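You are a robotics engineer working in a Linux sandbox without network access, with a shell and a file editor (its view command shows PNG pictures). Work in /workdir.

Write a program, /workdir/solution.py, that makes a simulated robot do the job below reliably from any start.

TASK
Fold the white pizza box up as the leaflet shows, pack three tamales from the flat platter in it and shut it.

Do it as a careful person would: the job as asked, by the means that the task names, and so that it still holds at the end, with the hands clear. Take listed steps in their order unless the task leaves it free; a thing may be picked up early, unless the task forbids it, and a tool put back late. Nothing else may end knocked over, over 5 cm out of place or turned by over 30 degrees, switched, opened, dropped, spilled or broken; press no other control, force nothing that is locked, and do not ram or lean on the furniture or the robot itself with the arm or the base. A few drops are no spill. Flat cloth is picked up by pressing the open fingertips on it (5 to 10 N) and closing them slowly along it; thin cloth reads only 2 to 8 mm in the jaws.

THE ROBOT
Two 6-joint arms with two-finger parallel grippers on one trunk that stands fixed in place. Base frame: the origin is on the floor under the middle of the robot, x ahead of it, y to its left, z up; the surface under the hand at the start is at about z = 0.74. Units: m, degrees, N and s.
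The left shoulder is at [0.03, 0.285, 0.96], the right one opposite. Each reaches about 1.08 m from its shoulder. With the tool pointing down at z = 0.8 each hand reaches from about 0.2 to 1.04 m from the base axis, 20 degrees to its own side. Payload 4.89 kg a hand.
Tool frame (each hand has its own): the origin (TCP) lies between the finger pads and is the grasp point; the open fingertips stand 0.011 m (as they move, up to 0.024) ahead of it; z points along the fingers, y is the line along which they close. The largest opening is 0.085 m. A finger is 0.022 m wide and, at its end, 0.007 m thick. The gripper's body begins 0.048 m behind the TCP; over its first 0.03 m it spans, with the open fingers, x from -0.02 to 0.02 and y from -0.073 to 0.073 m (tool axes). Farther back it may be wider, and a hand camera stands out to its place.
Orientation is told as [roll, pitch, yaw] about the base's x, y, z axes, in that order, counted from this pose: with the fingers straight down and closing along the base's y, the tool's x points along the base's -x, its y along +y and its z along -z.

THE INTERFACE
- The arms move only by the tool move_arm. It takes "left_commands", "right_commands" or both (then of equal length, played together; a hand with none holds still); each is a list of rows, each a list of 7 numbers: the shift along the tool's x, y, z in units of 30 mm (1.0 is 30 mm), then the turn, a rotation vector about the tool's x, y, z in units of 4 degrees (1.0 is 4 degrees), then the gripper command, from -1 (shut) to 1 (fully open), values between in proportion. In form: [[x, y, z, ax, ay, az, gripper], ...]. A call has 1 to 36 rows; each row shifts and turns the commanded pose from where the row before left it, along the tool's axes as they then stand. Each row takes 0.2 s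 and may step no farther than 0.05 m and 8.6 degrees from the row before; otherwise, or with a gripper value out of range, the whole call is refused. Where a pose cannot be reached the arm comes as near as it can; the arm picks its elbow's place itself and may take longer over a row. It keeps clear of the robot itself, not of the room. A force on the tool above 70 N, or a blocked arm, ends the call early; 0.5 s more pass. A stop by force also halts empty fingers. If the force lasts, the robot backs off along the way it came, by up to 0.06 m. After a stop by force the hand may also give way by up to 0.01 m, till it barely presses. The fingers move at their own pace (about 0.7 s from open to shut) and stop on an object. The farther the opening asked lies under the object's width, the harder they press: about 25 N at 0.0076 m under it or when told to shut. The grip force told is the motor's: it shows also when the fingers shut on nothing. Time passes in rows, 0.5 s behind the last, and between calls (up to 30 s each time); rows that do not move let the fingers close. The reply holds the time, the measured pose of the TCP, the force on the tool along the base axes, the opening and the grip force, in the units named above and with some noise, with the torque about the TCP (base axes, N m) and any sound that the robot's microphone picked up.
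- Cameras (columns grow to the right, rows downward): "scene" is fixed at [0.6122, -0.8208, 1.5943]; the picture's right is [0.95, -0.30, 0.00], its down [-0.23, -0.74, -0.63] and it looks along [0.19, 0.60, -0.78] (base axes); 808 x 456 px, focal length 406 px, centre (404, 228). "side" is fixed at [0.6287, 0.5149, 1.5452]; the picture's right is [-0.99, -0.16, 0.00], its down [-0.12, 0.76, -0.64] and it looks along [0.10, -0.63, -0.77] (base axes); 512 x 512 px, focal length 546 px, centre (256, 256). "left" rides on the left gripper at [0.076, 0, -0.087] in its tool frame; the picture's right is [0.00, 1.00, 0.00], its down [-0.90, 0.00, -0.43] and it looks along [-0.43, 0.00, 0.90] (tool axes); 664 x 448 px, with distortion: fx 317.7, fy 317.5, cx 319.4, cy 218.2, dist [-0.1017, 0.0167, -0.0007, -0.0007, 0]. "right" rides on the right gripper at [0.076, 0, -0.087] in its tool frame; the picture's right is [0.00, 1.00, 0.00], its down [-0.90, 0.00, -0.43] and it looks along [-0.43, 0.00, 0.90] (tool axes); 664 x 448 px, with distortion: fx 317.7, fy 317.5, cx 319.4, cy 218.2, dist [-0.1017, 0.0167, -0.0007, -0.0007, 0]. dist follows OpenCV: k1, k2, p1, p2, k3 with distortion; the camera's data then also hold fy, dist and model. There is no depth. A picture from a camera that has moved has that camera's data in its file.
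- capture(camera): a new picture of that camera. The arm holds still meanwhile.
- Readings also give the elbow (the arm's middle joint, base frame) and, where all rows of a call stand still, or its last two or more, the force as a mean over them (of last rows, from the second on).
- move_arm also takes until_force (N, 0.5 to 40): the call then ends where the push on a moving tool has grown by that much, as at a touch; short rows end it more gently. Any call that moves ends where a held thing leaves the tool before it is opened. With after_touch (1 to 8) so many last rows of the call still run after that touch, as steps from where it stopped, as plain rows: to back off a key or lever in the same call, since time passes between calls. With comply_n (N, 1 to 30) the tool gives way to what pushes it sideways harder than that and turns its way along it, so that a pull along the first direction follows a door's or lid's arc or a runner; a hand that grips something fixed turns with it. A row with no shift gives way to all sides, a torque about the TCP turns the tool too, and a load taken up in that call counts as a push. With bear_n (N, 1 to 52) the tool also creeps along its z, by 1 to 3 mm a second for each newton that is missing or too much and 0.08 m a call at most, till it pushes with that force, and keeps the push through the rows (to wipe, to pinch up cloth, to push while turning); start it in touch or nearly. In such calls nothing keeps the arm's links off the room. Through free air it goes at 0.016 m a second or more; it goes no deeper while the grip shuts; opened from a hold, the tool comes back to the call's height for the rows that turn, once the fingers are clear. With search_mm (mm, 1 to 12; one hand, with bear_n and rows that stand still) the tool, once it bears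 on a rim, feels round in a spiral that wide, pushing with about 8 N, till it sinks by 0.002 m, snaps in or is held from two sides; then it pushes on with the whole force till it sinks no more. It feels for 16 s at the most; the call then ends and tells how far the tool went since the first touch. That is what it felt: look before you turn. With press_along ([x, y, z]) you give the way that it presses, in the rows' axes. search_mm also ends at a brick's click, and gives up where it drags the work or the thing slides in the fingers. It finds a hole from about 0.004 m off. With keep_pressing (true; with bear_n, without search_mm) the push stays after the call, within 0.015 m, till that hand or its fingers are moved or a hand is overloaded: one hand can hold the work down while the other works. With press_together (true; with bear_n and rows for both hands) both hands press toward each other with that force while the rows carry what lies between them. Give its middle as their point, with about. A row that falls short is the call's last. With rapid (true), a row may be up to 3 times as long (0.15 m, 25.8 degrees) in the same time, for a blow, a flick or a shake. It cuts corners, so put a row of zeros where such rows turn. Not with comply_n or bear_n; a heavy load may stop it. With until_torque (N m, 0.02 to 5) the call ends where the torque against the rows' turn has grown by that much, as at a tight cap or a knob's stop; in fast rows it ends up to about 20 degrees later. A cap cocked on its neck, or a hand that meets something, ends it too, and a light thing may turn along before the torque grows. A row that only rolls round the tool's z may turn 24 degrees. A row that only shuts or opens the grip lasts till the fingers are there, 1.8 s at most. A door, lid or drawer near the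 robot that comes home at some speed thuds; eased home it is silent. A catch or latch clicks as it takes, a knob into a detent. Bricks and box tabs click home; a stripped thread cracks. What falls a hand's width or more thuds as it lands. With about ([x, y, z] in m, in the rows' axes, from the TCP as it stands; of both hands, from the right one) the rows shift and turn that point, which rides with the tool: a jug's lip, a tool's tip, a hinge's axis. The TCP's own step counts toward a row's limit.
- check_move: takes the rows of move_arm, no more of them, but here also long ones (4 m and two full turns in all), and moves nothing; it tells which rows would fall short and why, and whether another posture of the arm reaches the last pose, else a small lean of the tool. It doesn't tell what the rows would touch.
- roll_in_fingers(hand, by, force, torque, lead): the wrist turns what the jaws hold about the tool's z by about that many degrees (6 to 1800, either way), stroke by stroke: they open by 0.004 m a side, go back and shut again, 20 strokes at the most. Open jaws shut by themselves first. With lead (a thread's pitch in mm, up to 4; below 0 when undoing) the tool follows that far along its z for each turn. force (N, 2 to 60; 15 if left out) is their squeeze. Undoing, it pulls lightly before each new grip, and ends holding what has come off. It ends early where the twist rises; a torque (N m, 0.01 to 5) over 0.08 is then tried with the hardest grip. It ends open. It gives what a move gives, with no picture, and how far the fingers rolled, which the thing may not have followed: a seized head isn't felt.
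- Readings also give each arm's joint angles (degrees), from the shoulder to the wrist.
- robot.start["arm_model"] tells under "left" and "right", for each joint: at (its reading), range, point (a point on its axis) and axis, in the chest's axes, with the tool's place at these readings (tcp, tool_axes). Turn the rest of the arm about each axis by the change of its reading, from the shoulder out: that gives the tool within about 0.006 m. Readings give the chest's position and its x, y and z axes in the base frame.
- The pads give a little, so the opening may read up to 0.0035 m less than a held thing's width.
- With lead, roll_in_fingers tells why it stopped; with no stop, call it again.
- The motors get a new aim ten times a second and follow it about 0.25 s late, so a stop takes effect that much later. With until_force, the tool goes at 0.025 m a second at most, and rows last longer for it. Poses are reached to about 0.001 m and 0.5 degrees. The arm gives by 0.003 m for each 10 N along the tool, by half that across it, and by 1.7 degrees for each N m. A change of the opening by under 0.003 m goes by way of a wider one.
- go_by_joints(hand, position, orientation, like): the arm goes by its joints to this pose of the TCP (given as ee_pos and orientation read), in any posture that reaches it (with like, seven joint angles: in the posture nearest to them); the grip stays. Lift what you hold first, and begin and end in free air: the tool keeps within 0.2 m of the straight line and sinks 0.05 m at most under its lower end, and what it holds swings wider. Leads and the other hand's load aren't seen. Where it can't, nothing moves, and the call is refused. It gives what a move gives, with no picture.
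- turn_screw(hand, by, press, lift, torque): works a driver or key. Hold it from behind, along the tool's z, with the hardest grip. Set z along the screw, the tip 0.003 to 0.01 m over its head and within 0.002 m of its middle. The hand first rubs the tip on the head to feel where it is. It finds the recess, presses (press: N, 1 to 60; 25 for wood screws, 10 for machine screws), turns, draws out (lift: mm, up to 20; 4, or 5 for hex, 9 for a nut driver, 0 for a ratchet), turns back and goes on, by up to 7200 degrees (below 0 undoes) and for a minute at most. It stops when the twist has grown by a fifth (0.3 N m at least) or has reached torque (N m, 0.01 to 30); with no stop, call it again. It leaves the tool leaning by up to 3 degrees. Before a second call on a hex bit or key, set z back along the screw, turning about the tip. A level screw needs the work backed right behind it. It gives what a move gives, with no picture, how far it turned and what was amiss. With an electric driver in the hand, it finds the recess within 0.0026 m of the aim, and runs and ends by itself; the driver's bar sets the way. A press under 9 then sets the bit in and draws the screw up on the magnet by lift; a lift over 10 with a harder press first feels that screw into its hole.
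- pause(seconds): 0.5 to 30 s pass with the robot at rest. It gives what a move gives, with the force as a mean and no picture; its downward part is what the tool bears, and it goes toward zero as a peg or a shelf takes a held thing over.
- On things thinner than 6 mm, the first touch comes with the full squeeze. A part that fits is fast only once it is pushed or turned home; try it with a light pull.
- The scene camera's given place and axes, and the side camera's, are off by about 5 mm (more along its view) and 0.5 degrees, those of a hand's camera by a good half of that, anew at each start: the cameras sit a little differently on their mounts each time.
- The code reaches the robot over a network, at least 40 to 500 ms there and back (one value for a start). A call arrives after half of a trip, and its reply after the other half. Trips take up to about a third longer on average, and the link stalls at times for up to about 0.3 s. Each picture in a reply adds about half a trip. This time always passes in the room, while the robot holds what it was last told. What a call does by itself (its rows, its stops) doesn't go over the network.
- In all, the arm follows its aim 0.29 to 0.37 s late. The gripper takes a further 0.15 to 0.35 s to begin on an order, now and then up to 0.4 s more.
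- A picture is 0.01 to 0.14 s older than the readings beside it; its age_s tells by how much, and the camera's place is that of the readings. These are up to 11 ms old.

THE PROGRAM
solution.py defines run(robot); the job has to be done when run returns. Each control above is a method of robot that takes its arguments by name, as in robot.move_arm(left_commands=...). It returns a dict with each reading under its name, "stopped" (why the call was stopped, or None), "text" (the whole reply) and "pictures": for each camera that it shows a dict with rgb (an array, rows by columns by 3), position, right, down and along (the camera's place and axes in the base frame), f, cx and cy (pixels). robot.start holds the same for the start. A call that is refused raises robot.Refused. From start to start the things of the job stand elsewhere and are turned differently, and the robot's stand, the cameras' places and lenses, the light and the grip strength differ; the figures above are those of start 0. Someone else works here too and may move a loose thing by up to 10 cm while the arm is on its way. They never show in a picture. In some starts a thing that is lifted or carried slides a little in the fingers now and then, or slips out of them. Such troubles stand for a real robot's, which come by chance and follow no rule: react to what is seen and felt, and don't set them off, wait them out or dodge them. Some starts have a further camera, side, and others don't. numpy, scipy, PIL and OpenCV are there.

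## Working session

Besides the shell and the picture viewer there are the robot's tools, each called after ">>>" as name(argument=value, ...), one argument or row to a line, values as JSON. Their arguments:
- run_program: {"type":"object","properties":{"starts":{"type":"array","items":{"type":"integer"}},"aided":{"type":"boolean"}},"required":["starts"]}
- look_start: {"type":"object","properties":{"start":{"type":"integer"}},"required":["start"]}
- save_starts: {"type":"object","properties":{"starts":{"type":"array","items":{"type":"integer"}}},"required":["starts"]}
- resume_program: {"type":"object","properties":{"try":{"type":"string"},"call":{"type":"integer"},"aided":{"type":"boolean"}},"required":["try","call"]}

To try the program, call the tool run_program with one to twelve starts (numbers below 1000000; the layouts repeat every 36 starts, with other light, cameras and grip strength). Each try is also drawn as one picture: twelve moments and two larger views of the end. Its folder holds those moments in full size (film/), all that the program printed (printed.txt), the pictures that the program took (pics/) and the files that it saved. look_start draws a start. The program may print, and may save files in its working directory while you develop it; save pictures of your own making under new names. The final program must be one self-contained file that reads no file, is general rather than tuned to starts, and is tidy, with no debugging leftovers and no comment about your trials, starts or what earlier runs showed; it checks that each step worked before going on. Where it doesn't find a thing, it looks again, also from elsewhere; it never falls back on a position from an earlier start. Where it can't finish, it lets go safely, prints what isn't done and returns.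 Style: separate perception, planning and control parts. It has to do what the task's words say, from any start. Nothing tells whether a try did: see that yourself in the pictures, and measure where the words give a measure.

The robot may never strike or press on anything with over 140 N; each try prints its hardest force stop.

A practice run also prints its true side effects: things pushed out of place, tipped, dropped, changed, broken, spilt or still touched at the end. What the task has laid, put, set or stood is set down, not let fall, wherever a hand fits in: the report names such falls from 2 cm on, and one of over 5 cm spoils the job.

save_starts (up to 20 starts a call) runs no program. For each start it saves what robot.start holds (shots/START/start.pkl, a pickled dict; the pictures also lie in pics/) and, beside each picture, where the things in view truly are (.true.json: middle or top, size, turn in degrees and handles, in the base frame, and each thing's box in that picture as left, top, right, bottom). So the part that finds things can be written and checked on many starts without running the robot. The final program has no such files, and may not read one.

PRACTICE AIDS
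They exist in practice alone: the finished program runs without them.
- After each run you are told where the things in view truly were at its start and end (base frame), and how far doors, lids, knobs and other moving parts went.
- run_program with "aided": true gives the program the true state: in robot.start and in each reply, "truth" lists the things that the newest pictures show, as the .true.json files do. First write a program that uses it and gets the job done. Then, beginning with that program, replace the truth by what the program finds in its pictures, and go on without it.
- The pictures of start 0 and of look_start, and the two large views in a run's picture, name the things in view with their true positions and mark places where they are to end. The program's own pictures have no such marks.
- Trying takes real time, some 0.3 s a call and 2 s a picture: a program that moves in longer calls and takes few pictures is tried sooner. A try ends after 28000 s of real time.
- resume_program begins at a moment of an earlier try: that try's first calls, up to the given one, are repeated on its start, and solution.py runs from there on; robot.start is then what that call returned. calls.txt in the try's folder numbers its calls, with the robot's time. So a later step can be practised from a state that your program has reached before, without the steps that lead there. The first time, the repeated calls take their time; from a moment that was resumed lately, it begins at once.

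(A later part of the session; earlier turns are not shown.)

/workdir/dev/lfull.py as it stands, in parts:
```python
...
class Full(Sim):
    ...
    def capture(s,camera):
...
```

```bash
cd /workdir && head -5 runs/040_start2081/calls.txt; awk '{print $4}' runs/040_start2081/calls.txt | sort | uniq -c; cat dev/hook.py | head -80; cat mk.py
```

```text
1 2.0 s move_arm
2 2.1 s capture
3 2.2 s capture
4 6.7 s move_arm
5 6.8 s capture
    100 capture
    213 move_arm
     10 pause


# ---- development hooks (not part of the final program)
import pickle, traceback
SH={'right side':('side',1),'left side':('side',-1),'right front ear':('ear',1,-1),'left front ear':('ear',-1,-1),'right back ear':('ear',1,1),'left back ear':('ear',-1,1),'front wall':'front','wall top':'top','inner wall':'inner','back wall':'back','lid':'lid','right lid wing':('wing',1),'left lid wing':('wing',-1),'lid flap':'flap'}
PIV={'right side':(86.5,0),'left side':(-86.5,0),'front wall':(0,-91.6),'back wall':(0,91.6)}
ECHO=False; NCALL=[0]; TRUTH={}; NOW=[0]; SAVE=True
def nm(n): return n if isinstance(n,str) else n[0][0].upper()+''.join('+' if k>0 else '-' for k in n[1:])
def log(*a):
    s=f'#{NCALL[0]} {NOW[0]:.0f}s '+' '.join(map(str,a))
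    if ECHO: print(s)
    else: open('log.txt','a').write(s+'\n')
def true_frame():
    T={k[16:]:t for k,t in TRUTH.items() if k.startswith('white pizza box')}
    if '' not in T: return None
    a=[(0,0)]+[uv for n,uv in PIV.items() if n in T]; b=[T['']['centre'][:2]]+[T[n]['pivot'][:2] for n in PIV if n in T]
    a=np.array(a)/1000; b=np.array(b); y0=np.radians(T['']['yaw'])
    H=(a-a.mean(0)).T@(b-b.mean(0))+0.01*np.array([[np.cos(y0),np.sin(y0)],[0,0]])
    y=np.arctan2(H[0,1]-H[1,0],H[0,0]+H[1,1]); R=np.array([[np.cos(y),-np.sin(y)],[np.sin(y),np.cos(y)]])
    return Frame([*(b.mean(0)-R@a.mean(0)),0.74],np.degrees(y))
def true_angles(): return {SH[k[16:]]:t['now'] for k,t in TRUTH.items() if k[16:] in SH}
def state():
    f=true_frame(); return (f'{f.origin[0]*1000:.0f},{f.origin[1]*1000:.0f},{f.yaw:.0f} ' if f else '')+' '.join(f'{nm(n)}={a:.0f}' for n,a in true_angles().items() if abs(a)>1.5)
class Spy:
    def __init__(s,r): s._r=r; s.start=r.start; s.Refused=r.Refused
    def __getattr__(s,k):
        def f(**kw):
            r=getattr(s._r,k)(**kw); NCALL[0]+=1; NOW[0]=r.get('time_s',NOW[0])
            if k!='capture' or kw['camera']=='left': TRUTH.clear()
            for i,t in enumerate(r.get('truth',[])): TRUTH[t['name']+(str(np.round(t['centre'],2)) if t['name']=='tamale' else '')]=t
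            ex={a:b for a,b in r.items() if isinstance(b,(str,list)) and b and not a.startswith(('left_','right_','chest','text','truth','left joints','right joints','taken'))}
            if ex: log(str(ex)[:200])
            if k!='capture' and not ECHO:
                g=lambda h:f"{np.round(np.array(r[h+'_ee_pos'])*1000).astype(int).tolist()} F{np.round(r[h+'_ft_force']).astype(int).tolist()} o{r[h+'_opening']*1000:.1f}"
                tm=[(*np.round(np.array(t['centre'])*1000).astype(int).tolist(),t['yaw'],t.get('tilt')) for t in r.get('truth',[]) if t['name']=='tamale']
                open('moves.txt','a').write(f"#{NCALL[0]} {NOW[0]:.0f}s L{g('left')} R{g('right')} {state()} {tm}\n")
            return r
        return f
_locate=locate_box
def locate_box(views,box,loose=(),unsure=(),**kw):
    f=_locate(views,box,loose,unsure,**kw); T=true_frame(); ta=true_angles(); un={n for c in unsure for n in c[0]}
    e=np.round([*T.local(f.box.frame.origin)[:2],wrap(f.box.frame.yaw-T.yaw)],1).tolist() if T else ''
    o=f.box.frame
    log(f'look {o.origin[0]*1000:.0f},{o.origin[1]*1000:.0f},{wrap(o.yaw):.0f} err{e} n{f.found} s{f.share:.2f} d{f.doubt:.1f}',' '.join(f"{nm(n)}={a:.0f}"+(f'({ta[n]:.0f})' if n in ta else '') for n,a in f.box.angles.items() if n in un or abs(ta.get(n,a)-a)>4))
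    if SAVE:
        vs=[({**v.picture,'rgb':cv2.imencode('.png',v.picture['rgb'])[1]},v.lens.error,v.lens.tint,v.opening) for v in views]
        pickle.dump((vs,(box.frame.origin,box.frame.yaw,box.angles),list(loose),list(unsure),kw,(o.origin,o.yaw,f.box.angles),dict(TRUTH)),open(f'look_{NCALL[0]:03d}.pkl','wb'))
    return f
_cal=Eyes.calibrate
def cal(s,views,height=None):
    _cal(s,views,height); T=true_frame(); log('cal',np.round([*T.local(s.box.frame.origin),wrap(s.box.frame.yaw-T.yaw)],1) if T else s.box.frame.origin,s.edge,[l.error.round(1).tolist() for l in s.lenses.values()])
Eyes.calibrate=cal
_ft=find_tamales
def find_tamales(views,box,edge,around=None):
    out=_ft(views,box,edge,around); tr=[t for t in TRUTH.values() if t['name']=='tamale']; o=[]
    for t in out:
        k=min(tr,key=lambda a:np.hypot(*(t.origin[:2]-a['centre'][:2])),default=None)
        o.append(f"{t.origin[0]*1000:.0f},{t.origin[1]*1000:.0f},{t.yaw:.0f}"+(str(np.round([*t.local(k['centre'])[:2],wrap(2*(k['yaw']-t.yaw))/2]).astype(int).tolist()) if k else ''))
    log('tamales',*o); return out
find_tamales.__name__='ft'
_persist=Job.persist
def persist(s,words,step):
    def st():
        log('==',words)
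        try: step()
        except Trouble as e: log('TROUBLE',e,'|',state()); raise
    return _persist(s,words,st)
Job.persist=persist
_run=run
def run(robot):
    try: _run(Spy(robot))
    except Exception: log(traceback.format_exc()); print('CRASH')
    log('END',state())
#!/usr/bin/env python3
"""mk.py [try:call] files... -> solution.py"""
import sys,glob,py_compile
a=sys.argv[1:]; res=''
if ':' in a[0]:
    t,c=a.pop(0).split(':'); S={}
    for l in open(f'/workdir/runs/{t}/states.txt'): k,v=eval(l); S[k]=v
    k=max(k for k in S if k<=int(c)); res=f'\nRESUME={(int(c),S[k])!r}\n'
open('/workdir/solution.py','w').write(''.join(open(f).read() for f in a)+res); py_compile.compile('/workdir/solution.py',doraise=True)
```

```bash
cd /workdir && ./mk.py src/*.py dev/hook.py && sed -n 165,240p src/f_job.py && cat src/d_planning.py
```

```text
        arms.descend({hand: holder(10) for hand, holder in holders.items()})
        arms.move({hand: [holder(-4)] for hand, holder in holders.items()}, step=4)
        eyes.expect(frame=start.toward(goal, 0.8))
        arms.move({hand: [holder(-4, frame) for frame in frames + [end]] for hand, holder in holders.items()})
        arms.move({hand: [holder(10, end), holder(HOVER, end)] for hand, holder in holders.items()})
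        eyes.track(eyes.take())

    def carry_box(self, goal):
        """Slides the box along by its front wall or, while that isn't locked, by its near side."""
        hand, astride, thickness = (self.plan.front_hand, Plan.astride_front, DOUBLE) if self.is_locked else \
                                   ("right", Plan.astride_side, SINGLE)
        self.arms.travel({hand: astride(self.plan, 36, HOVER + 20), OTHER[hand]: self.plan.parked(OTHER[hand])})
        self.look()
        self.arms.descend({hand: astride(self.plan, 36, WALL_GRIP)})
        self.slide_box(goal, hand, astride, thickness)

    def slide_box(self, goal, hand, astride, thickness):
        """Pinches the wall that the hand stands astride of, takes it to its place and lets it go."""
        start, plan = self.eyes.box.frame, Plan(goal)
        self.pinch({hand: (astride(self.plan, 0, WALL_GRIP), thickness)})
        self.eyes.expect(frame=goal, unsure=self.eyes.unsure)
        self.arms.move({hand: [astride(Plan(start.toward(goal, t)), 0, WALL_GRIP) for t in np.linspace(0.1, 1, 10)],
                        OTHER[hand]: [plan.parked(OTHER[hand])]}, step=12)
        self.arms.go(hand, *[astride(plan, 36, WALL_GRIP)] * 4, astride(plan, 36, HOVER + 30))
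        self.eyes.track(self.eyes.take())

    def pinch(self, grips):
        """Shuts the hands; each must then hold card of about the thickness given."""
        self.arms.move({hand: [pose] * 4 for hand, (pose, _) in grips.items()})
        for hand, (_, (thinnest, thickest)) in grips.items():
            if not thinnest < self.arms.opening(hand) < thickest:
                raise Trouble(f"the {hand} hand holds {self.arms.opening(hand):.0f} mm, which isn't the card")

    # ---- folding

    def curl(self):
        """How far the inner wall is bent against the front wall."""
        return self.angle("top") + self.angle("inner")

    def is_lifted(self, panel):
        return self.angle(panel) + (panel == "front") * self.curl() / 2 >= 9

    def lift_edge(self, panel):
        """Holds the card down and lifts a panel's edge till a finger fits under it."""
        arms, fold = self.arms, Fold(self.plan, panel)
        arms.travel({fold.holding: fold.holder(HOVER), fold.pusher: fold.beside(HOVER)})
        self.look()
        fold = Fold(self.plan, panel)
        arms.descend({fold.holding: fold.holder(10), fold.pusher: fold.beside(50 if self.is_lifted(panel) else 12)})
        arms.press(fold.holding, fold.holder, 26)
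        for _ in range(4):
            if self.is_lifted(panel):
                return
            fold = Fold(self.plan, panel)
            lift, release = fold.lift_way(self.eyes.edge)
            self.eyes.expect(unsure=[sweep(panel, 0, 60)])
            arms.go(fold.pusher, fold.beside(12), step=25, exact=True)
            arms.go(fold.pusher, *lift, step=4 if panel == "front" else 3)
            arms.go(fold.pusher, *release, step=25)
            self.look()
        raise Trouble("the edge doesn't lift")

    def fold(self, panel, peak, least):
        """Folds a panel over so far that it springs back to `least` degrees or more."""
        arms = self.arms
        self.place_box()
        for extra in (0, 4, 7):
            if self.angle(panel) >= least:
                return
            self.lift_edge(panel)
            fold = Fold(self.plan, panel)
            there, back = fold.fold_way(peak + extra)
            ears = {name: -15 for name, (parent, *_) in PANELS.items() if parent == panel}
            self.eyes.expect({panel: least + 4, **ears}, [sweep(panel, 0, 120)])
            arms.go(fold.pusher, *there)
            arms.wait(1 if panel == "flap" else 5 + extra)


# ======================================================================== planning

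ARM_BASES = {"left": np.array([0.06, 0.42, 0.96]), "right": np.array([0.06, -0.42, 0.96])}
HOVER = 80.0
TAMALE_SLOTS = (-43.0, 8.0, 59.0)


def reach_to_spare(hand, pose):
    """How much farther (mm) the arm could stretch at a pose."""
    position, axes, _ = pose
    wrist = position - axes[:, 2] * 0.242 - ARM_BASES[hand]
    plane = np.arctan2(wrist[1], wrist[0]) + np.sign(ARM_BASES[hand][1]) * np.arcsin(0.1333 / np.hypot(*wrist[:2]))
    ahead = np.array([np.cos(plane), np.sin(plane), 0.0])
    link = unit(np.cross(np.cross(UP, ahead), axes[:, 2]))
    joint = wrist - 0.0997 * link * np.sign(link @ ahead)
    return 1000 * (0.8172 - np.hypot(joint @ ahead, joint[2]))


def reaching_lean(hand, poses_with, leans):
    """The first of the leans with which the hand reaches all its poses."""
    for lean in leans:
        if min(reach_to_spare(hand, pose) for pose in poses_with(lean)) > 8:
            return lean
    raise Trouble(f"out of the {hand} hand's reach")


def overview(number=0, box_y=-0.2):
    """Poses from which the left camera sees the platter and the right one the box; each number gives others."""
    x, y, lean = ((0.72, 0.2, 8), (0.76, 0.08, -8), (0.76, 0.33, -8))[number % 3]
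    room = Frame([0, 0, NOMINAL_HEIGHT], 0)
    return {"left": room.hand(1000 * x, 1000 * y, 370, (lean, 0), (-1, 0), MAX_OPENING),
            "right": room.hand(1000 * x, 1000 * min(box_y - 0.05, y - 0.33), 370, (lean, 0), (-1, 0), MAX_OPENING)}


def side_views(middle, apart):
    """Poses, so many mm apart, from which the two cameras look at a point of the table from opposite sides."""
    room = Frame([0.7, np.clip(middle[1], -0.32, 0.0), middle[2]], 0)
    return {hand: room.hand(0, apart / 2 * side, 250, (0, 5 * side), (0, side), MAX_OPENING)
            for hand, side in zip(HANDS, (1, -1))}


def backed_off(hand, pose):
    """The pose drawn back along the fingers, as far as the arm's reach lets it."""
    backed = [(pose[0] - pose[1][:, 2] * mm / 1000, *pose[1:]) for mm in (80, 55, 30)]
    return next((other for other in backed if reach_to_spare(hand, other) > 3), pose)


def way_out(hand, pose):
    """Out to the hand's own side and up."""
    position, axes, opening = pose
    side = np.sign(ARM_BASES[hand][1])
    if position[2] < NOMINAL_HEIGHT + 0.26:
        position = position + (-0.05, 0.08 * side, 0.06)
    y = np.clip(position[1], 0.15, 0.45) if side > 0 else np.clip(position[1], -0.65, -0.3)
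    return [(position, axes, opening), (np.array([0.66, y, 1.08]), axes, opening)]


def work_place(frame, edge, platter, is_locked):
    """Where the box is folded: square to the table, its near side over the edge, in both hands' reach."""
    near = Plan(frame).near
    areas = [(-120, 120, -140, 400), (-165, 165, 140, 330)] if is_locked else \
            [(-110, 110, -240, 400), (-165, 165, -180, 330), (35 * near - 40, 35 * near + 40, -300, 0)]
    for y in np.arange(-0.235 if near < 0 else -0.08 if is_locked else -0.165, -0.3, -0.005):
        place = Frame([edge + 0.1, y, frame.origin[2]], 90 + 90 * near)
        u, v, _ = place.local(platter).T
        if not any(np.any((u0 < u) & (u < u1) & (v0 < v) & (v < v1)) for u0, u1, v0, v1 in areas):
            break
    return place


def next_stop(frame, goal, platter):
    """Where to slide the box next: to the goal or, if it would brush the platter, away from that first."""
    def brushed(stop):
        frames = [a.toward(b, t) for a, b in ((frame, stop), (stop, goal)) for t in np.linspace(0.1, 1, 10)]
        return sum(np.sum(BLANK.panel_at(f.local(platter)[:, :2] * 0.97) >= 0) for f in frames)

    stops = [Frame(frame.origin + (dx, dy, 0), frame.yaw) for dx, dy in ((0, -0.03), (-0.03, -0.03), (0, -0.06))]
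    best = min(stops, key=brushed)
    return best if brushed(best) + 10 < brushed(frame.toward(goal, 0.5)) else goal


class Plan:
    """The hands' poses for the steps of the job, with the box where it now lies."""

    def __init__(self, frame):
        self.frame = frame
        self.near = 1 if frame.axes[0, 0] < 0 else -1
        self.front_hand, self.lid_hand = HANDS[::self.near]
        self.homeward = (self.near, 0)

    def hand_at(self, end):
        return self.lid_hand if end > 0 else self.front_hand

    def leans(self, hand, lean=(0, 0)):
        toward_base = unit(self.frame.local(ARM_BASES[hand])[:2])
        return [lean + toward_base * extra for extra in range(0, 31, 3)]

    def holder(self, hand, v, lean, u=0.0, frames=()):
        """Gives the pose of a hand that holds the card down at u, v, for any height of its fingertips."""
        def pose(z, frame=self.frame, tilt=None):
            tilt = chosen if tilt is None else tilt
            spot = (u, v) + np.tan(np.radians(tilt)) * max(0.0, z - CARD)
            return frame.low_hand(*spot, z, tilt, (0, np.sign(lean)))

        chosen = reaching_lean(hand, lambda tilt: [pose(z, f, tilt) for z in (HOVER, -20) for f in (self.frame, *frames)],
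                               self.leans(hand, (0, lean)))
        return pose

    def draggers(self, edge, goal):
        """Holders on the floor and on the lid, both well over the table."""
        def across(v):
            return np.clip((self.frame.point((0, v, 0))[0] - edge - 0.06) * 1000, -50, 0) * self.near

        return {hand: self.holder(hand, v, lean, across(v), [goal])
                for hand, v, lean in ((self.front_hand, -30, -24), (self.lid_hand, 205, 15))}

    def ear_way(self, side, end, peak):
        """Round behind an ear, in with it to `peak` degrees, and back out."""
        def way(lean):
            poses = []
            for angle in [*np.arange(-20, peak - 8, 20), peak, 120, 100, 80, 60]:
                standoff = 1.5 + HALF_FINGER * abs(cosd(angle)) + 9 * abs(sind(angle)) + 18 * (angle < 0)
                spot = ((SIDE_HINGE + 1, EAR_HINGE) + 42 * heading(angle + 90) + standoff * heading(angle)) * (side, end)
                inside = np.clip((angle - 100) / 40, 0, 1)
                tilt = lean - (inside * side * max(0, 10 + side * lean[0]), 0)
                poses.append((*(spot - np.tan(np.radians(tilt)) * 12 * (1 - inside)), 22 - 13 * inside, tilt))
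            poses = [(*poses[0][:2], HOVER, poses[0][3]), *poses, (*poses[-1][:2], HOVER, poses[-1][3])]
            return [self.frame.hand(*pose, self.homeward) for pose in poses]

        poses = way(reaching_lean(self.hand_at(end), way, self.leans(self.hand_at(end))))
        return poses[:-5], poses[-5:]

    def roller(self, v, z, lean=0.0, opening=45.0):
        """The front hand with the outside of its inner fingertip at v, z; the other finger backs the wall."""
        spot = (v, z) - (opening / 2 + FINGER_THICK) * heading(lean)
        return self.frame.hand(35 * self.near, *spot, (0, -lean), self.homeward, opening)

    def front_way(self, curl):
        """Under the lifted front, up with it, and over to roll down its inner wall, which is bent by `curl` already."""
        def under(angle, slide=0.0):
            slope = angle + curl
            along = min(np.interp(slope, (45, 89), (39, 47)) + slide, 53 - curl / 5)
            spot = (-END_HINGE, 0) + WALL * heading(180 - angle) + along * heading(180 - slope)
            return self.roller(*spot, np.interp(slope, (45, 89), (40, 0)), np.interp(angle, (35, 75), (0, 45)))

        approach = [self.roller(-214, 65, 20, 0), self.roller(-214, 13, 40, 0)]
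        rise = [under(a) for a in np.linspace(7 - 0.42 * curl, 89, 15)]
        roll = [self.roller(-93 + (53 - a / 5) * sind(a), 55 + (53 - a / 5) * cosd(a) + 1.5 * sind(a))
                for a in range(10, 91, 10) if a >= curl]
        tuck = [self.roller(v, z) for v, z in ((-58, 50), (-59, 44), (-61, 38), (-63, 30))]
        return approach, rise, [under(89, 5)], roll + tuck

    def astride_front(self, opening, z, across=35.0, v=-88.2):
        return self.frame.hand(across * self.near, v, z, camera=self.homeward, opening=opening)

    def astride_side(self, opening, z):
        return self.frame.hand((SIDE_HINGE + 1) * self.near, 30 * self.near, z, camera=(0, self.near), opening=opening)

    def over_front(self, z, v=-86.0):
        """The lid hand on the far half of the front wall's top, nearer to the middle where reach demands."""
        def pose(lean, z=z, v=v):
            return self.frame.hand((1.5 * lean[1] - 105) * self.near, v, z, (lean[0] * self.near, lean[1]), (0, 1))

        return pose(reaching_lean(self.lid_hand, lambda lean: [pose(lean, 85, -86)], [(-5, 29), (0, 33), (0, 37), (3, 39)]))

    def parked(self, hand):
        """Beyond the hand's own end of the box, looking at it."""
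        end = 1 if hand == self.lid_hand else -1
        return self.frame.hand(0, 50 + 290 * end, 150, (0, 10 * end), (0, end))

    def astride_wing(self, back, lid, opening, off=0.0):
        """The lid hand over the near wing, `off` mm short of it, for these angles of back wall and lid."""
        slope = back + lid
        spot = ((END_HINGE, 1.5) + heading(back) * (WALL + min(1.5, back / 6)) + heading(slope) * 95
                + heading(slope + 90) * 24 + heading(slope + 45) * off)
        lean = (-4 * cosd(45) / cosd(45 - slope) * self.near, 45 - slope)
        return self.frame.hand((WING_HINGE - 1.6 - off * 0.05) * self.near, *spot, lean, (0, 1), opening)

    def behind(self, v, z):
        return self.frame.hand(0, v, z, (0, 40), (0, 1))

    def on_lid(self, back, lid, radius):
        """The lid hand on the outside of the lid, `radius` from its crease, for these angles of back wall and lid."""
        slope = back + lid
        standoff = 1.5 + HALF_FINGER * abs(sind(slope - 140))
        return self.behind(*((END_HINGE, 1.5) + WALL * heading(back) + radius * heading(slope) + standoff * heading(slope - 90)))

    def backstop(self, gap, z=35.0):
        return self.behind(END_HINGE + 1.5 + HALF_FINGER * cosd(40) + gap, z)

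    def on_flap(self, lid, flap, dv=0.0, dz=0.0):
        """The front hand on the outside of the flap, with the back wall upright."""
        slope = 90 + lid + flap
        spot = ((END_HINGE, WALL + 1.5) + LID_LENGTH * heading(90 + lid) + 24 * heading(slope)
                + 1.5 * heading(slope - 90) - HALF_FINGER * heading(16) + (dv, dz))
        return self.frame.hand(0, *spot, (0, -16), (0, -1))

    def slot(self, v):
        return Frame(self.frame.point((0, v, 0)), self.frame.yaw + 90 - 90 * self.near)


class Fold:
    """Poses for lifting a flat panel by its edge and folding it over, while the other hand holds the card down."""

    def __init__(self, plan, panel):
        self.frame = plan.frame
        if panel in ("front", "flap"):
            end = 1 if panel == "flap" else -1
            self.crease, self.width, v, lean = (FLAP_HINGE, FLAP_WIDTH, 215, -28) if end > 0 else (END_HINGE, FRONT_LENGTH, 15, 24)
            self.outward = self.camera = np.array([0, end])
            self.middle = self.along = np.zeros(2)
            self.pusher, self.holding = plan.hand_at(end), plan.hand_at(-end)
        else:
            self.crease, self.width, middle = (SIDE_HINGE, SIDE_WIDTH, 0) if panel[0] == "side" else (WING_HINGE, WING_WIDTH, 238)
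            self.outward, self.camera = np.array([panel[1], 0]), plan.homeward
            self.middle, self.along = np.array([0, middle]), np.array([0, plan.near])
            self.pusher, self.holding = "right", "left"
            v, lean = middle - 35 * plan.near, -28 * plan.near
        self.holder = plan.holder(self.holding, v, lean)

    def pose(self, out, z, along=0.0):
        """The pushing finger with its side `out` mm outside of the crease."""
        spot = self.middle + self.outward * (self.crease + out + HALF_FINGER) + self.along * along
        return self.frame.hand(*spot, z, camera=self.camera)

    def beside(self, z):
        return self.pose(self.width + 7, z)

    def lift_way(self, edge):
        """Press against the cut edge, carry it up by friction, and let it go."""
        is_long = self.width > 100
        radius, top = self.width - (5.5 if is_long else 8), 54 if is_long else 56
        depth = -6 if self.pose(radius - HALF_FINGER, 0)[0][0] < edge - 0.008 else -2
        lift = [self.pose(self.width + 4, depth), self.pose(radius, depth), self.pose(radius, depth)]
        lift += [self.pose(radius * cosd(a), depth + radius * sind(a)) for a in np.linspace(0, top, 9)]
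        if is_long:
            return lift, [self.pose(self.width - 22, 0.75 * self.width), self.pose(self.width - 30, 125)]
        return lift, [self.pose(self.width - 12, self.width - 7, 15), self.pose(self.width + 10, 28, 35)]

    def fold_way(self, peak):
        """In under the lifted edge, over to `peak` degrees, and back."""
        height = min(32, self.width - 15)

        def over(angle):
            return self.pose(*((0, 1.5) + (height + 2) * heading(angle) + 1.5 * heading(angle - 90)), 35)

        there = [self.pose(self.width + 10, 28, 35), self.pose(self.width + 6, 3, 35)]
        there += [self.pose(self.width * cosd(a) + 1.5 * sind(a), np.clip(self.width * sind(a) - 15, 3, height), 35)
                  for a in range(20, 91, 10)]
        there += [over(a) for a in np.linspace(90, peak, 8)[1:]]
        back = [over(a) for a in (140, 120, 100, 75) if 0.6 * peak < a < peak]
        return there, back + [self.pose(30, 40, 35), self.pose(40, HOVER, 35)]


class Grip:
    """Poses of the left hand for taking a tamale and laying it down elsewhere, leaning only as reach demands."""

    def __init__(self, tamale, slot):
        toward_base = tamale.local(ARM_BASES["left"])[:2]
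        self.tamale = Frame(tamale.origin, tamale.yaw + 180 * (toward_base[0] < 0))
        side = np.sign(toward_base[0] * toward_base[1])
        leans = sorted(((along, side * across) for along in range(0, 34, 3) for across in range(0, 25, 3)),
                       key=lambda lean: lean[0] + 3 * abs(lean[1]))
        self.lean = reaching_lean("left", lambda lean: [self.taking(z, 0, lean) for z in (10, HOVER)]
                                  + [self.laying(slot, z, 0, lean) for z in (10, HOVER)], leans)

    def taking(self, z, opening, lean=None):
        """The fingers, if shut on the tamale, would reach down to z."""
        return (*self.tamale.low_hand(0, 0, z, lean or self.lean, opening=TAMALE[1])[:2], opening)

    def laying(self, slot, z, opening, lean=None):
        return (*slot.low_hand(0, 0, z, (min(25, (lean or self.lean)[0]), 0), opening=TAMALE[1])[:2], opening)
```

View /workdir/runs/040_start2081/film.png

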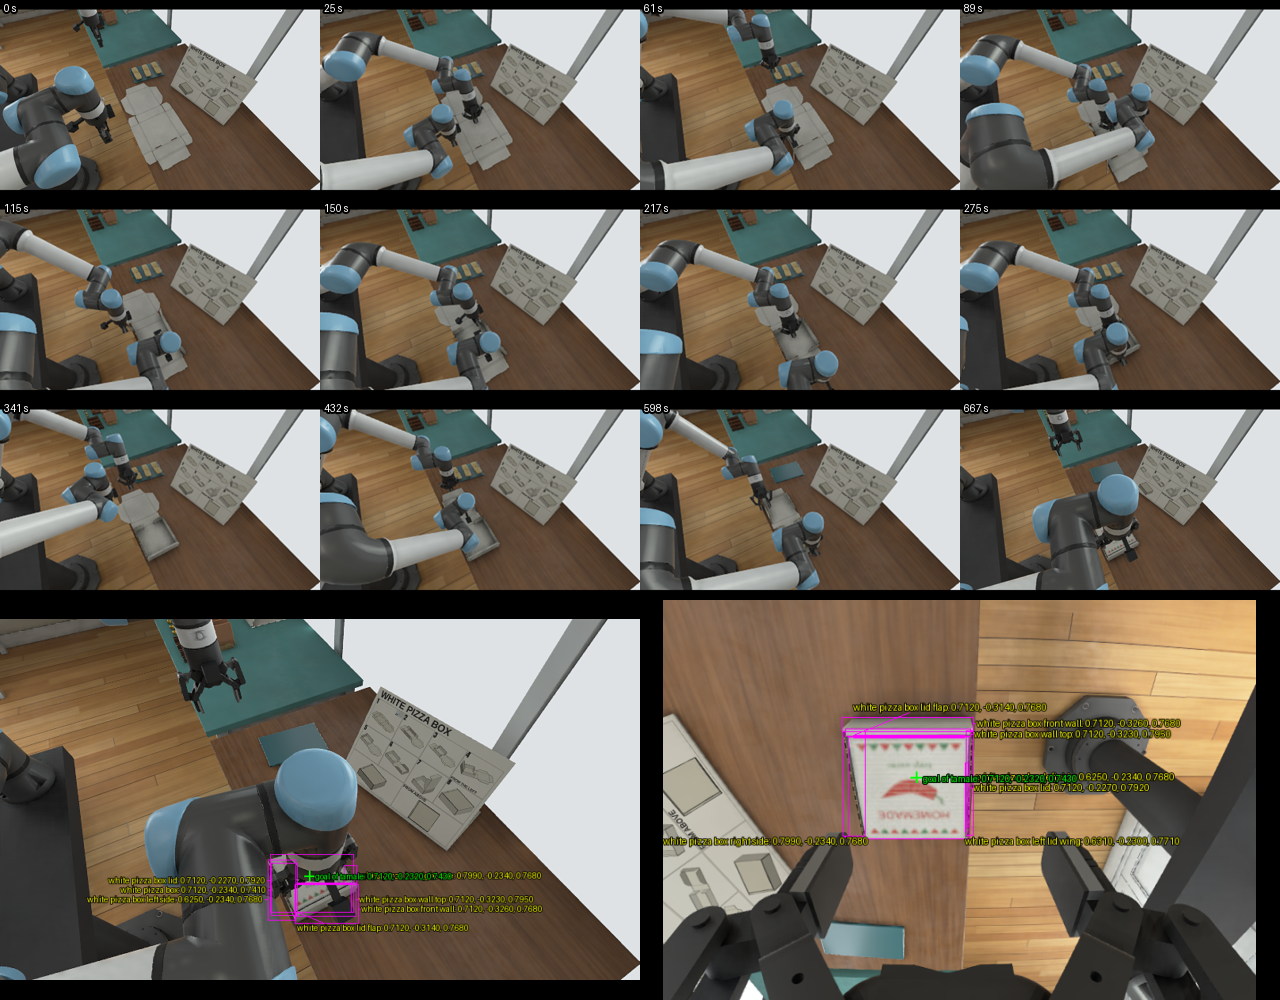

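>>> run_program(
  starts=[2081,2229],
  aided=true,
)

```text
start 2081: the program ran to its end; ended at 685 s after 332 calls; force stops 0; side effects: none; picture: runs/041_start2081/film.png
truly, at the start (base frame, m): white pizza box middle [0.753, -0.199, 0.741], turned 0.0 degrees; tamale middle [0.956, 0.241, 0.759], turned 88.0 degrees; white pizza box inside top [0.753, -0.197, 0.743], turned 0.0 degrees; tamale middle [0.881, 0.248, 0.759], turned 83.0 degrees; tamale middle [0.806, 0.256, 0.759], turned 89.0 degrees; white pizza box left side middle [0.64, -0.199, 0.741], turned to -0.0 degrees (shut 90.0, open 0.0); white pizza box left front ear middle [0.64, -0.316, 0.741], turned to -0.0 degrees (shut 90.0, open 0.0); white pizza box left back ear middle [0.641, -0.081, 0.741], turned to 0.0 degrees (shut 90.0, open 0.0); white pizza box lid flap middle [0.755, 0.141, 0.741], turned to 0.0 degrees (shut 90.0, open 0.0); white pizza box front wall middle [0.753, -0.317, 0.741], turned to -0.0 degrees (shut 90.0, open 0.0); white pizza box wall top middle [0.753, -0.347, 0.741], turned to -0.0 degrees (shut 90.0, open 0.0); flat platter middle [0.881, 0.248, 0.744], turned 85.0 degrees; white pizza box back wall middle [0.754, -0.081, 0.741], turned to -0.0 degrees (shut 90.0, open 0.0); white pizza box inner wall middle [0.753, -0.377, 0.741], turned to -0.0 degrees (shut 90.0, open 0.0); white pizza box left lid wing middle [0.652, 0.036, 0.741], turned to 0.0 degrees (shut 90.0, open 0.0); white pizza box lid middle [0.754, 0.032, 0.741], turned to 0.0 degrees (shut 90.0, open 0.0)
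truly, at the end (base frame, m): white pizza box middle [0.713, -0.233, 0.741], turned -1.0 degrees; tamale middle [0.71, -0.282, 0.754], turned 179.0 degrees; white pizza box inside top [0.713, -0.231, 0.743], turned -1.0 degrees; tamale middle [0.713, -0.234, 0.754], turned 179.0 degrees; tamale middle [0.712, -0.174, 0.754], turned 180.0 degrees; white pizza box wall top middle [0.711, -0.321, 0.795], turned to 81.9 degrees (shut 90.0, open 0.0); white pizza box left front ear middle [0.654, -0.32, 0.768], turned to 89.6 degrees (shut 90.0, open 0.0); white pizza box inner wall middle [0.711, -0.317, 0.769], turned to 97.3 degrees (shut 90.0, open 0.0); white pizza box front wall middle [0.711, -0.325, 0.768], turned to 89.5 degrees (shut 90.0, open 0.0); white pizza box lid flap middle [0.712, -0.313, 0.767], turned to 85.9 degrees (shut 90.0, open 0.0); white pizza box lid middle [0.713, -0.226, 0.792], turned to 93.9 degrees (shut 90.0, open 0.0); white pizza box right front ear middle [0.769, -0.322, 0.768], turned to 89.6 degrees (shut 90.0, open 0.0); white pizza box left lid wing middle [0.632, -0.227, 0.771], turned to 92.3 degrees (shut 90.0, open 0.0); white pizza box left side middle [0.626, -0.231, 0.768], turned to 89.6 degrees (shut 90.0, open 0.0); white pizza box right lid wing middle [0.794, -0.23, 0.771], turned to 93.3 degrees (shut 90.0, open 0.0); white pizza box right side middle [0.799, -0.234, 0.768], turned to 89.6 degrees (shut 90.0, open 0.0)
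truly, parts that move: white pizza box left side turns from 90 (shut) to 0 (open) degrees: -0 at the start, -0 to 152.9 on the way, 89.6 at the end; white pizza box left front ear turns from 90 (shut) to 0 (open) degrees: -0 at the start, -51.8 to 160 on the way, 89.6 at the end; white pizza box left back ear turns from 90 (shut) to 0 (open) degrees: 0 at the start, -51.8 to 158.5 on the way, 89.8 at the end; white pizza box lid flap turns from 90 (shut) to 0 (open) degrees: 0 at the start, 0 to 103.9 on the way, 85.9 at the end; white pizza box front wall turns from 90 (shut) to 0 (open) degrees: -0 at the start, -0 to 89.9 on the way, 89.5 at the end; white pizza box wall top turns from 90 (shut) to 0 (open) degrees: -0 at the start, -0 to 91.7 on the way, 81.9 at the end; white pizza box back wall turns from 90 (shut) to 0 (open) degrees: -0 at the start, -2.2 to 90.5 on the way, 87.7 at the end; white pizza box inner wall turns from 90 (shut) to 0 (open) degrees: -0 at the start, -1.6 to 109.3 on the way, 97.3 at the end
The box is folded, packed and shut.

start 2229: the program ran to its end; ended at 642 s after 327 calls; force stops 0; side effects: none; picture: runs/041_start2229/film.png
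truly, at the start (base frame, m): white pizza box middle [0.74, -0.155, 0.741], turned -178.0 degrees; tamale middle [0.783, 0.27, 0.759], turned -125.0 degrees; white pizza box inside top [0.74, -0.157, 0.743], turned -178.0 degrees; tamale middle [0.901, 0.178, 0.759], turned -124.0 degrees; tamale middle [0.842, 0.224, 0.759], turned -130.0 degrees; white pizza box right side middle [0.627, -0.158, 0.741], turned to 0.0 degrees (shut 90.0, open 0.0); white pizza box right back ear middle [0.631, -0.276, 0.741], turned to 0.0 degrees (shut 90.0, open 0.0); white pizza box right front ear middle [0.624, -0.041, 0.741], turned to -0.0 degrees (shut 90.0, open 0.0); white pizza box right lid wing middle [0.644, -0.392, 0.741], turned to 0.0 degrees (shut 90.0, open 0.0); white pizza box back wall middle [0.743, -0.273, 0.741], turned to -0.0 degrees (shut 90.0, open 0.0); flat platter middle [0.842, 0.224, 0.744], turned -128.0 degrees; white pizza box front wall middle [0.737, -0.037, 0.741], turned to -0.0 degrees (shut 90.0, open 0.0); white pizza box wall top middle [0.737, -0.007, 0.741], turned to -0.0 degrees (shut 90.0, open 0.0); white pizza box lid middle [0.746, -0.386, 0.741], turned to 0.0 degrees (shut 90.0, open 0.0); white pizza box inner wall middle [0.736, 0.022, 0.741], turned to -0.0 degrees (shut 90.0, open 0.0); white pizza box left side middle [0.854, -0.152, 0.741], turned to 0.0 degrees (shut 90.0, open 0.0)
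truly, at the end (base frame, m): white pizza box middle [0.672, -0.087, 0.741], turned -180.0 degrees; tamale middle [0.672, -0.038, 0.754], turned -179.0 degrees; white pizza box inside top [0.672, -0.089, 0.743], turned -180.0 degrees; tamale middle [0.67, -0.091, 0.754], turned -180.0 degrees; tamale middle [0.67, -0.147, 0.754], turned -179.0 degrees; white pizza box wall top middle [0.671, 0.001, 0.795], turned to 87.7 degrees (shut 90.0, open 0.0); white pizza box back wall middle [0.672, -0.18, 0.768], turned to 87.7 degrees (shut 90.0, open 0.0); white pizza box right back ear middle [0.615, -0.176, 0.768], turned to 89.6 degrees (shut 90.0, open 0.0); white pizza box left back ear middle [0.729, -0.176, 0.768], turned to 89.6 degrees (shut 90.0, open 0.0); white pizza box front wall middle [0.671, 0.005, 0.768], turned to 89.5 degrees (shut 90.0, open 0.0); white pizza box inner wall middle [0.671, -0.003, 0.769], turned to 91.6 degrees (shut 90.0, open 0.0); white pizza box right front ear middle [0.614, 0.001, 0.768], turned to 89.6 degrees (shut 90.0, open 0.0); white pizza box lid flap middle [0.671, -0.007, 0.768], turned to 86.2 degrees (shut 90.0, open 0.0); white pizza box left front ear middle [0.729, 0.001, 0.768], turned to 89.6 degrees (shut 90.0, open 0.0); white pizza box lid middle [0.672, -0.094, 0.792], turned to 93.6 degrees (shut 90.0, open 0.0); white pizza box right lid wing middle [0.59, -0.092, 0.772], turned to 92.0 degrees (shut 90.0, open 0.0)
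truly, parts that move: white pizza box right side turns from 90 (shut) to 0 (open) degrees: 0 at the start, 0 to 150.7 on the way, 89.5 at the end; white pizza box right back ear turns from 90 (shut) to 0 (open) degrees: 0 at the start, -43.6 to 158 on the way, 89.6 at the end; white pizza box right front ear turns from 90 (shut) to 0 (open) degrees: -0 at the start, -43.7 to 156.2 on the way, 89.6 at the end; white pizza box right lid wing turns from 90 (shut) to 0 (open) degrees: 0 at the start, 0 to 162.9 on the way, 92 at the end; white pizza box back wall turns from 90 (shut) to 0 (open) degrees: -0 at the start, -0.7 to 90.5 on the way, 87.7 at the end; white pizza box front wall turns from 90 (shut) to 0 (open) degrees: -0 at the start, -0 to 90 on the way, 89.5 at the end; white pizza box wall top turns from 90 (shut) to 0 (open) degrees: -0 at the start, -0 to 97.4 on the way, 87.7 at the end; white pizza box lid turns from 90 (shut) to 0 (open) degrees: 0 at the start, -1.5 to 93.6 on the way, 93.6 at the end
The box is folded, packed and shut.
```

```bash
cd /workdir && cp old/solution_039.py solution.py && python3 - <<'E'
import difflib
def load(t):
    L=[l.split() for l in open(f'runs/{t}/calls.txt')]
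    out=[];p=0
    for l in L:
        out.append((int(l[0]),float(l[1]),l[3],float(l[1])-p)); p=float(l[1])
    return out
for s in ('2081','2229'):
    a,b=load('040_start'+s),load('041_start'+s)
    def groups(x):
        g=[];cur=[]
        for c in x:
            if c[2]=='capture':
                if cur: g.append(cur); cur=[]
            else: cur.append(c)
        return g
    ga,gb=groups(a),groups(b)
    f=lambda g:f"#{g[0][0]}:"+' '.join(f"{c[3]:.1f}" for c in g)
    sm=difflib.SequenceMatcher(None,[len(g) for g in ga],[len(g) for g in gb],autojunk=False)
    print(s)
    for op,i,j,k,l in sm.get_opcodes():
        if op!='equal':
            print(' ',op); 
            for g in ga[i:j]: print('    040',f(g))
            for g in gb[k:l]: print('    041',f(g))
E
grep -n "==" runs/041_start2081/log.txt | head -20; grep -n "==" runs/041_start2229/log.txt | head -8
```

```text
2081
  replace
    040 #18:4.7 2.4 1.4 1.7 6.2 1.4
    041 #18:4.8 2.4 1.3 1.8 1.8 6.1 1.5
  replace
    040 #45:4.8 2.4 1.3 1.8 1.8 6.1 1.4
    041 #46:4.8 1.8 2.3 1.4 1.7 1.8 6.2 1.5
  delete
    040 #73:2.3
    040 #76:5.6 2.2 1.2 2.2 4.5 1.1 4.6 2.0 1.4
  insert
    041 #113:3.6
    041 #116:5.6 2.4 1.3 2.8 7.9 1.8 1.6
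  replace
    040 #137:1.9 5.4 4.1 4.4 0.9 1.2 2.4 2.3 1.6 1.4 1.3 2.5 1.6 5.2 1.0 0.9 2.4 1.8 3.3 1.5 1.6 3.1 3.0 1.5 1.6 2.0 5.9 2.0
    041 #137:2.2 5.4 4.2 4.2 1.0 1.1 2.4 2.4 1.5 1.4 1.4 1.7 2.2 4.8 1.0 1.1 2.4 2.3 1.6 1.4 1.4 1.7 1.6 5.0 1.0 1.0 2.3 1.8 2.4 1.5 1.6 2.2 3.0 1.5 1.6 2.0 6.0 1.9
  replace
    040 #170:4.8 1.8 2.3 1.0 1.8 1.7 6.6 1.4
    041 #180:4.8 2.0 2.4 1.1 1.8 6.6 1.3
  replace
    040 #189:4.7 2.4 1.0 1.8 6.1 2.3
    041 #198:4.8 1.8 2.3 1.0 1.8 6.1 2.3
  replace
    040 #233:2.5 1.8 2.8 1.6 2.0 1.7 1.0 3.6
    041 #243:2.6 2.8 1.7 1.9 1.8 1.0 4.5
2229
  delete
    040 #18:4.5 1.6 1.5 3.1 1.3
    040 #25:3.1
    040 #28:4.7 1.6 2.3 1.3 1.8 1.7 6.5 1.4
  replace
    040 #47:4.3 1.6 1.6 2.7 1.9
    041 #27:4.6 1.7 2.3 1.3 1.6 6.5 1.6
    041 #36:4.3 5.6 1.7 1.4
  replace
    040 #57:4.6 1.7 2.3 1.3 1.6 1.7 6.1 2.2
    041 #45:4.4 1.5 2.6 1.9
    041 #51:3.0
    041 #54:4.7 1.7 2.2 1.1 2.6 6.1 1.2
  replace
    040 #102:4.5 2.1 0.9 2.7 4.5 1.9 1.3
    041 #98:4.6 1.7 2.1 1.1 2.6 4.6 1.9 1.4
  delete
    040 #137:3.0 1.7 7.9 1.7 1.4
  replace
    040 #150:3.0 7.9 1.6 1.5
    040 #156:2.3 1.9 3.1 3.1
    040 #162:3.2
    040 #165:4.6 1.8 1.9 2.3 3.9
    040 #172:4.1
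    040 #175:4.5 1.7 2.3 0.9 4.3 4.2 1.3 6.9
    040 #185:1.7 4.3 4.1 4.4 1.6 1.3 2.3 1.7 2.2 1.5 1.5 2.1 2.8 1.5 2.4 1.8 5.4 1.9
    041 #140:2.1 5.1 4.1 4.1 1.0 1.3 2.3 2.3 1.4 1.3 1.3 1.7 1.5 4.6 0.8 0.9 2.3 1.7 3.1 1.5 1.5 2.9 2.9 1.5 2.3 1.9 5.2 1.8
  replace
    040 #226:4.7 1.6 2.3 1.3 1.7 1.6 6.1 1.3
    041 #191:4.7 2.3 1.4 2.6 1.7 6.1 1.2
  replace
    040 #273:2.2 2.6 1.7 1.9 1.7 0.9 3.7
    041 #237:2.2 1.7 2.7 1.6 1.9 1.6 0.9 3.9
  replace
    040 #311:2.7 1.7
    041 #276:2.7
1:#1 2s == finding the box
8:#14 17s == folding up the near side
12:#32 53s == folding up the far side
18:#61 109s == folding in the back ears
23:#86 156s == folding in the front ears
28:#112 207s == locking the front wall
35:#176 351s == folding up the near wing
39:#194 391s == folding up the far wing
43:#212 428s == folding up the flap
47:#229 460s == packing the first tamale
56:#251 504s == packing the second tamale
65:#275 553s == packing the third tamale
74:#299 603s == shutting the box
1:#1 2s == finding the box
8:#14 16s == folding up the near side
14:#41 66s == folding up the far side
20:#68 116s == folding in the back ears
25:#94 162s == folding in the front ears
30:#120 210s == locking the front wall
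36:#169 319s == folding up the near wing
40:#187 357s == folding up the far wing
```

```bash
cd /workdir && sed -n 70,86p runs/040_start2081/calls.txt && cat > solution.py <<'E'
def run(robot):
    print(robot.start.get("stopped"))
    print(robot.start["text"][:1500])
    for c in ("scene","side","left","right"):
        try: r=robot.capture(camera=c)
        except Exception as e: print(c,e)
E
```

```text
70 131.6 s move_arm
71 131.7 s capture
72 131.9 s capture
73 134.2 s move_arm
74 134.3 s capture
75 134.4 s capture
76 140.0 s move_arm
77 142.2 s move_arm
78 143.4 s move_arm
79 145.6 s move_arm
80 150.1 s move_arm
81 151.2 s move_arm
82 155.8 s pause
83 157.8 s move_arm
84 159.2 s move_arm
85 159.3 s capture
86 159.4 s capture
```

>>> resume_program(
  try="040_start2081",
  call=79,
  aided=true,
)

```text
start 2081: the program ran to its end; ended at 145 s after 4 calls; force stops 1, the hardest at 70 N; side effects: tamale box is still touched; tamale box right back ear is still touched; picture: runs/042_start2081/film.png
truly, at the start (base frame, m): white pizza box middle [0.753, -0.199, 0.741], turned 0.0 degrees; tamale middle [0.956, 0.241, 0.759], turned 88.0 degrees; white pizza box inside top [0.753, -0.197, 0.743], turned 0.0 degrees; tamale middle [0.881, 0.248, 0.759], turned 83.0 degrees; tamale middle [0.806, 0.256, 0.759], turned 89.0 degrees; white pizza box left side middle [0.64, -0.199, 0.741], turned to -0.0 degrees (shut 90.0, open 0.0); white pizza box left front ear middle [0.64, -0.316, 0.741], turned to -0.0 degrees (shut 90.0, open 0.0); white pizza box left back ear middle [0.641, -0.081, 0.741], turned to 0.0 degrees (shut 90.0, open 0.0); white pizza box lid flap middle [0.755, 0.141, 0.741], turned to 0.0 degrees (shut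 90.0, open 0.0); white pizza box front wall middle [0.753, -0.317, 0.741], turned to -0.0 degrees (shut 90.0, open 0.0); white pizza box wall top middle [0.753, -0.347, 0.741], turned to -0.0 degrees (shut 90.0, open 0.0); flat platter middle [0.881, 0.248, 0.744], turned 85.0 degrees; white pizza box back wall middle [0.754, -0.081, 0.741], turned to -0.0 degrees (shut 90.0, open 0.0); white pizza box inner wall middle [0.753, -0.377, 0.741], turned to -0.0 degrees (shut 90.0, open 0.0); white pizza box left lid wing middle [0.652, 0.036, 0.741], turned to 0.0 degrees (shut 90.0, open 0.0); white pizza box lid middle [0.754, 0.032, 0.741], turned to 0.0 degrees (shut 90.0, open 0.0)
truly, at the end (base frame, m): white pizza box middle [0.697, -0.257, 0.741], turned 5.0 degrees; tamale middle [0.956, 0.241, 0.759], turned 88.0 degrees; white pizza box inside top [0.696, -0.255, 0.743], turned 5.0 degrees; tamale middle [0.881, 0.248, 0.759], turned 83.0 degrees; tamale middle [0.806, 0.256, 0.759], turned 89.0 degrees; white pizza box right back ear middle [0.76, -0.139, 0.769], turned to 33.6 degrees (shut 90.0, open 0.0); white pizza box right side middle [0.785, -0.25, 0.768], turned to 85.1 degrees (shut 90.0, open 0.0); white pizza box back wall middle [0.687, -0.139, 0.741], turned to 0.0 degrees (shut 90.0, open 0.0); white pizza box left side middle [0.608, -0.264, 0.768], turned to 84.4 degrees (shut 90.0, open 0.0); white pizza box front wall middle [0.706, -0.375, 0.742], turned to 0.4 degrees (shut 90.0, open 0.0); white pizza box right lid wing middle [0.78, -0.014, 0.742], turned to 0.2 degrees (shut 90.0, open 0.0); white pizza box left back ear middle [0.63, -0.175, 0.771], turned to 91.9 degrees (shut 90.0, open 0.0); white pizza box right front ear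 middle [0.8, -0.366, 0.767], turned to -11.5 degrees (shut 90.0, open 0.0); white pizza box lid middle [0.678, -0.026, 0.741], turned to -0.0 degrees (shut 90.0, open 0.0); white pizza box wall top middle [0.709, -0.404, 0.742], turned to -0.0 degrees (shut 90.0, open 0.0); white pizza box inner wall middle [0.711, -0.434, 0.742], turned to -0.0 degrees (shut 90.0, open 0.0)
truly, parts that move: white pizza box left side turns from 90 (shut) to 0 (open) degrees: -0 at the start, -0 to 153 on the way, 84.4 at the end; white pizza box left front ear turns from 90 (shut) to 0 (open) degrees: -0 at the start, -51.9 to -0 on the way, -24 at the end; white pizza box left back ear turns from 90 (shut) to 0 (open) degrees: 0 at the start, -51.9 to 159.6 on the way, 91.9 at the end; white pizza box lid flap turns from 90 (shut) to 0 (open) degrees: 0 at the start, 0 to 0 on the way, 0 at the end; white pizza box front wall turns from 90 (shut) to 0 (open) degrees: -0 at the start, -0 to 0.4 on the way, 0.4 at the end; white pizza box wall top turns from 90 (shut) to 0 (open) degrees: -0 at the start, -0 to -0 on the way, -0 at the end; white pizza box back wall turns from 90 (shut) to 0 (open) degrees: -0 at the start, -0 to 0.2 on the way, 0 at the end; white pizza box inner wall turns from 90 (shut) to 0 (open) degrees: -0 at the start, -0 to -0 on the way, -0 at the end
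stopped in row 8 (right hand): the force on the tool passed its limit at 70 N (the readings are from after the stop); the commanded pose is now the measured one
time_s: 144.8
left_ee_pos: [0.7674, -0.1222, 0.7896]
left_orientation: [-8.0, -9.2, 0.5]
left_ft_force: [0.8, 0.7, -0.1]
left_torque: [-0.02, 0.01, 0.0]
left_opening: 0.0
left_grip_force: 18.0
left_joint angles: [28.1, 61.4, 0.0, 52.4, 125.7, 87.3, 28.3]
left_elbow: [0.3864, 0.2379, 1.164]
right_ee_pos: [0.711, -0.2655, 0.7694]
right_orientation: [0.1, -23.5, 89.1]
right_ft_force: [0.0, 0.7, 3.5]
right_torque: [0.18, -0.08, -0.02]
right_opening: 0.0
right_grip_force: 11.4
right_joint angles: [-6.7, 40.2, 0.0, 97.4, 134.9, 66.6, -96.4]
right_elbow: [0.3325, -0.4441, 1.2832]
left joints allow a turn about the tool's z of: [200.0, -140.0]
chest position: [-0.0, 0.0002, 0.9601]
chest axes: [[1.0, -0.0003, 0.0], [0.0003, 1.0, -0.0003], [0.0, 0.0003, 1.0]]
stops so far: 1, the hardest at 70 N
stopped in row 8 (right hand): the force on the tool passed its limit at 70 N (the readings are from after the stop); the commanded pose is now the measured one
```

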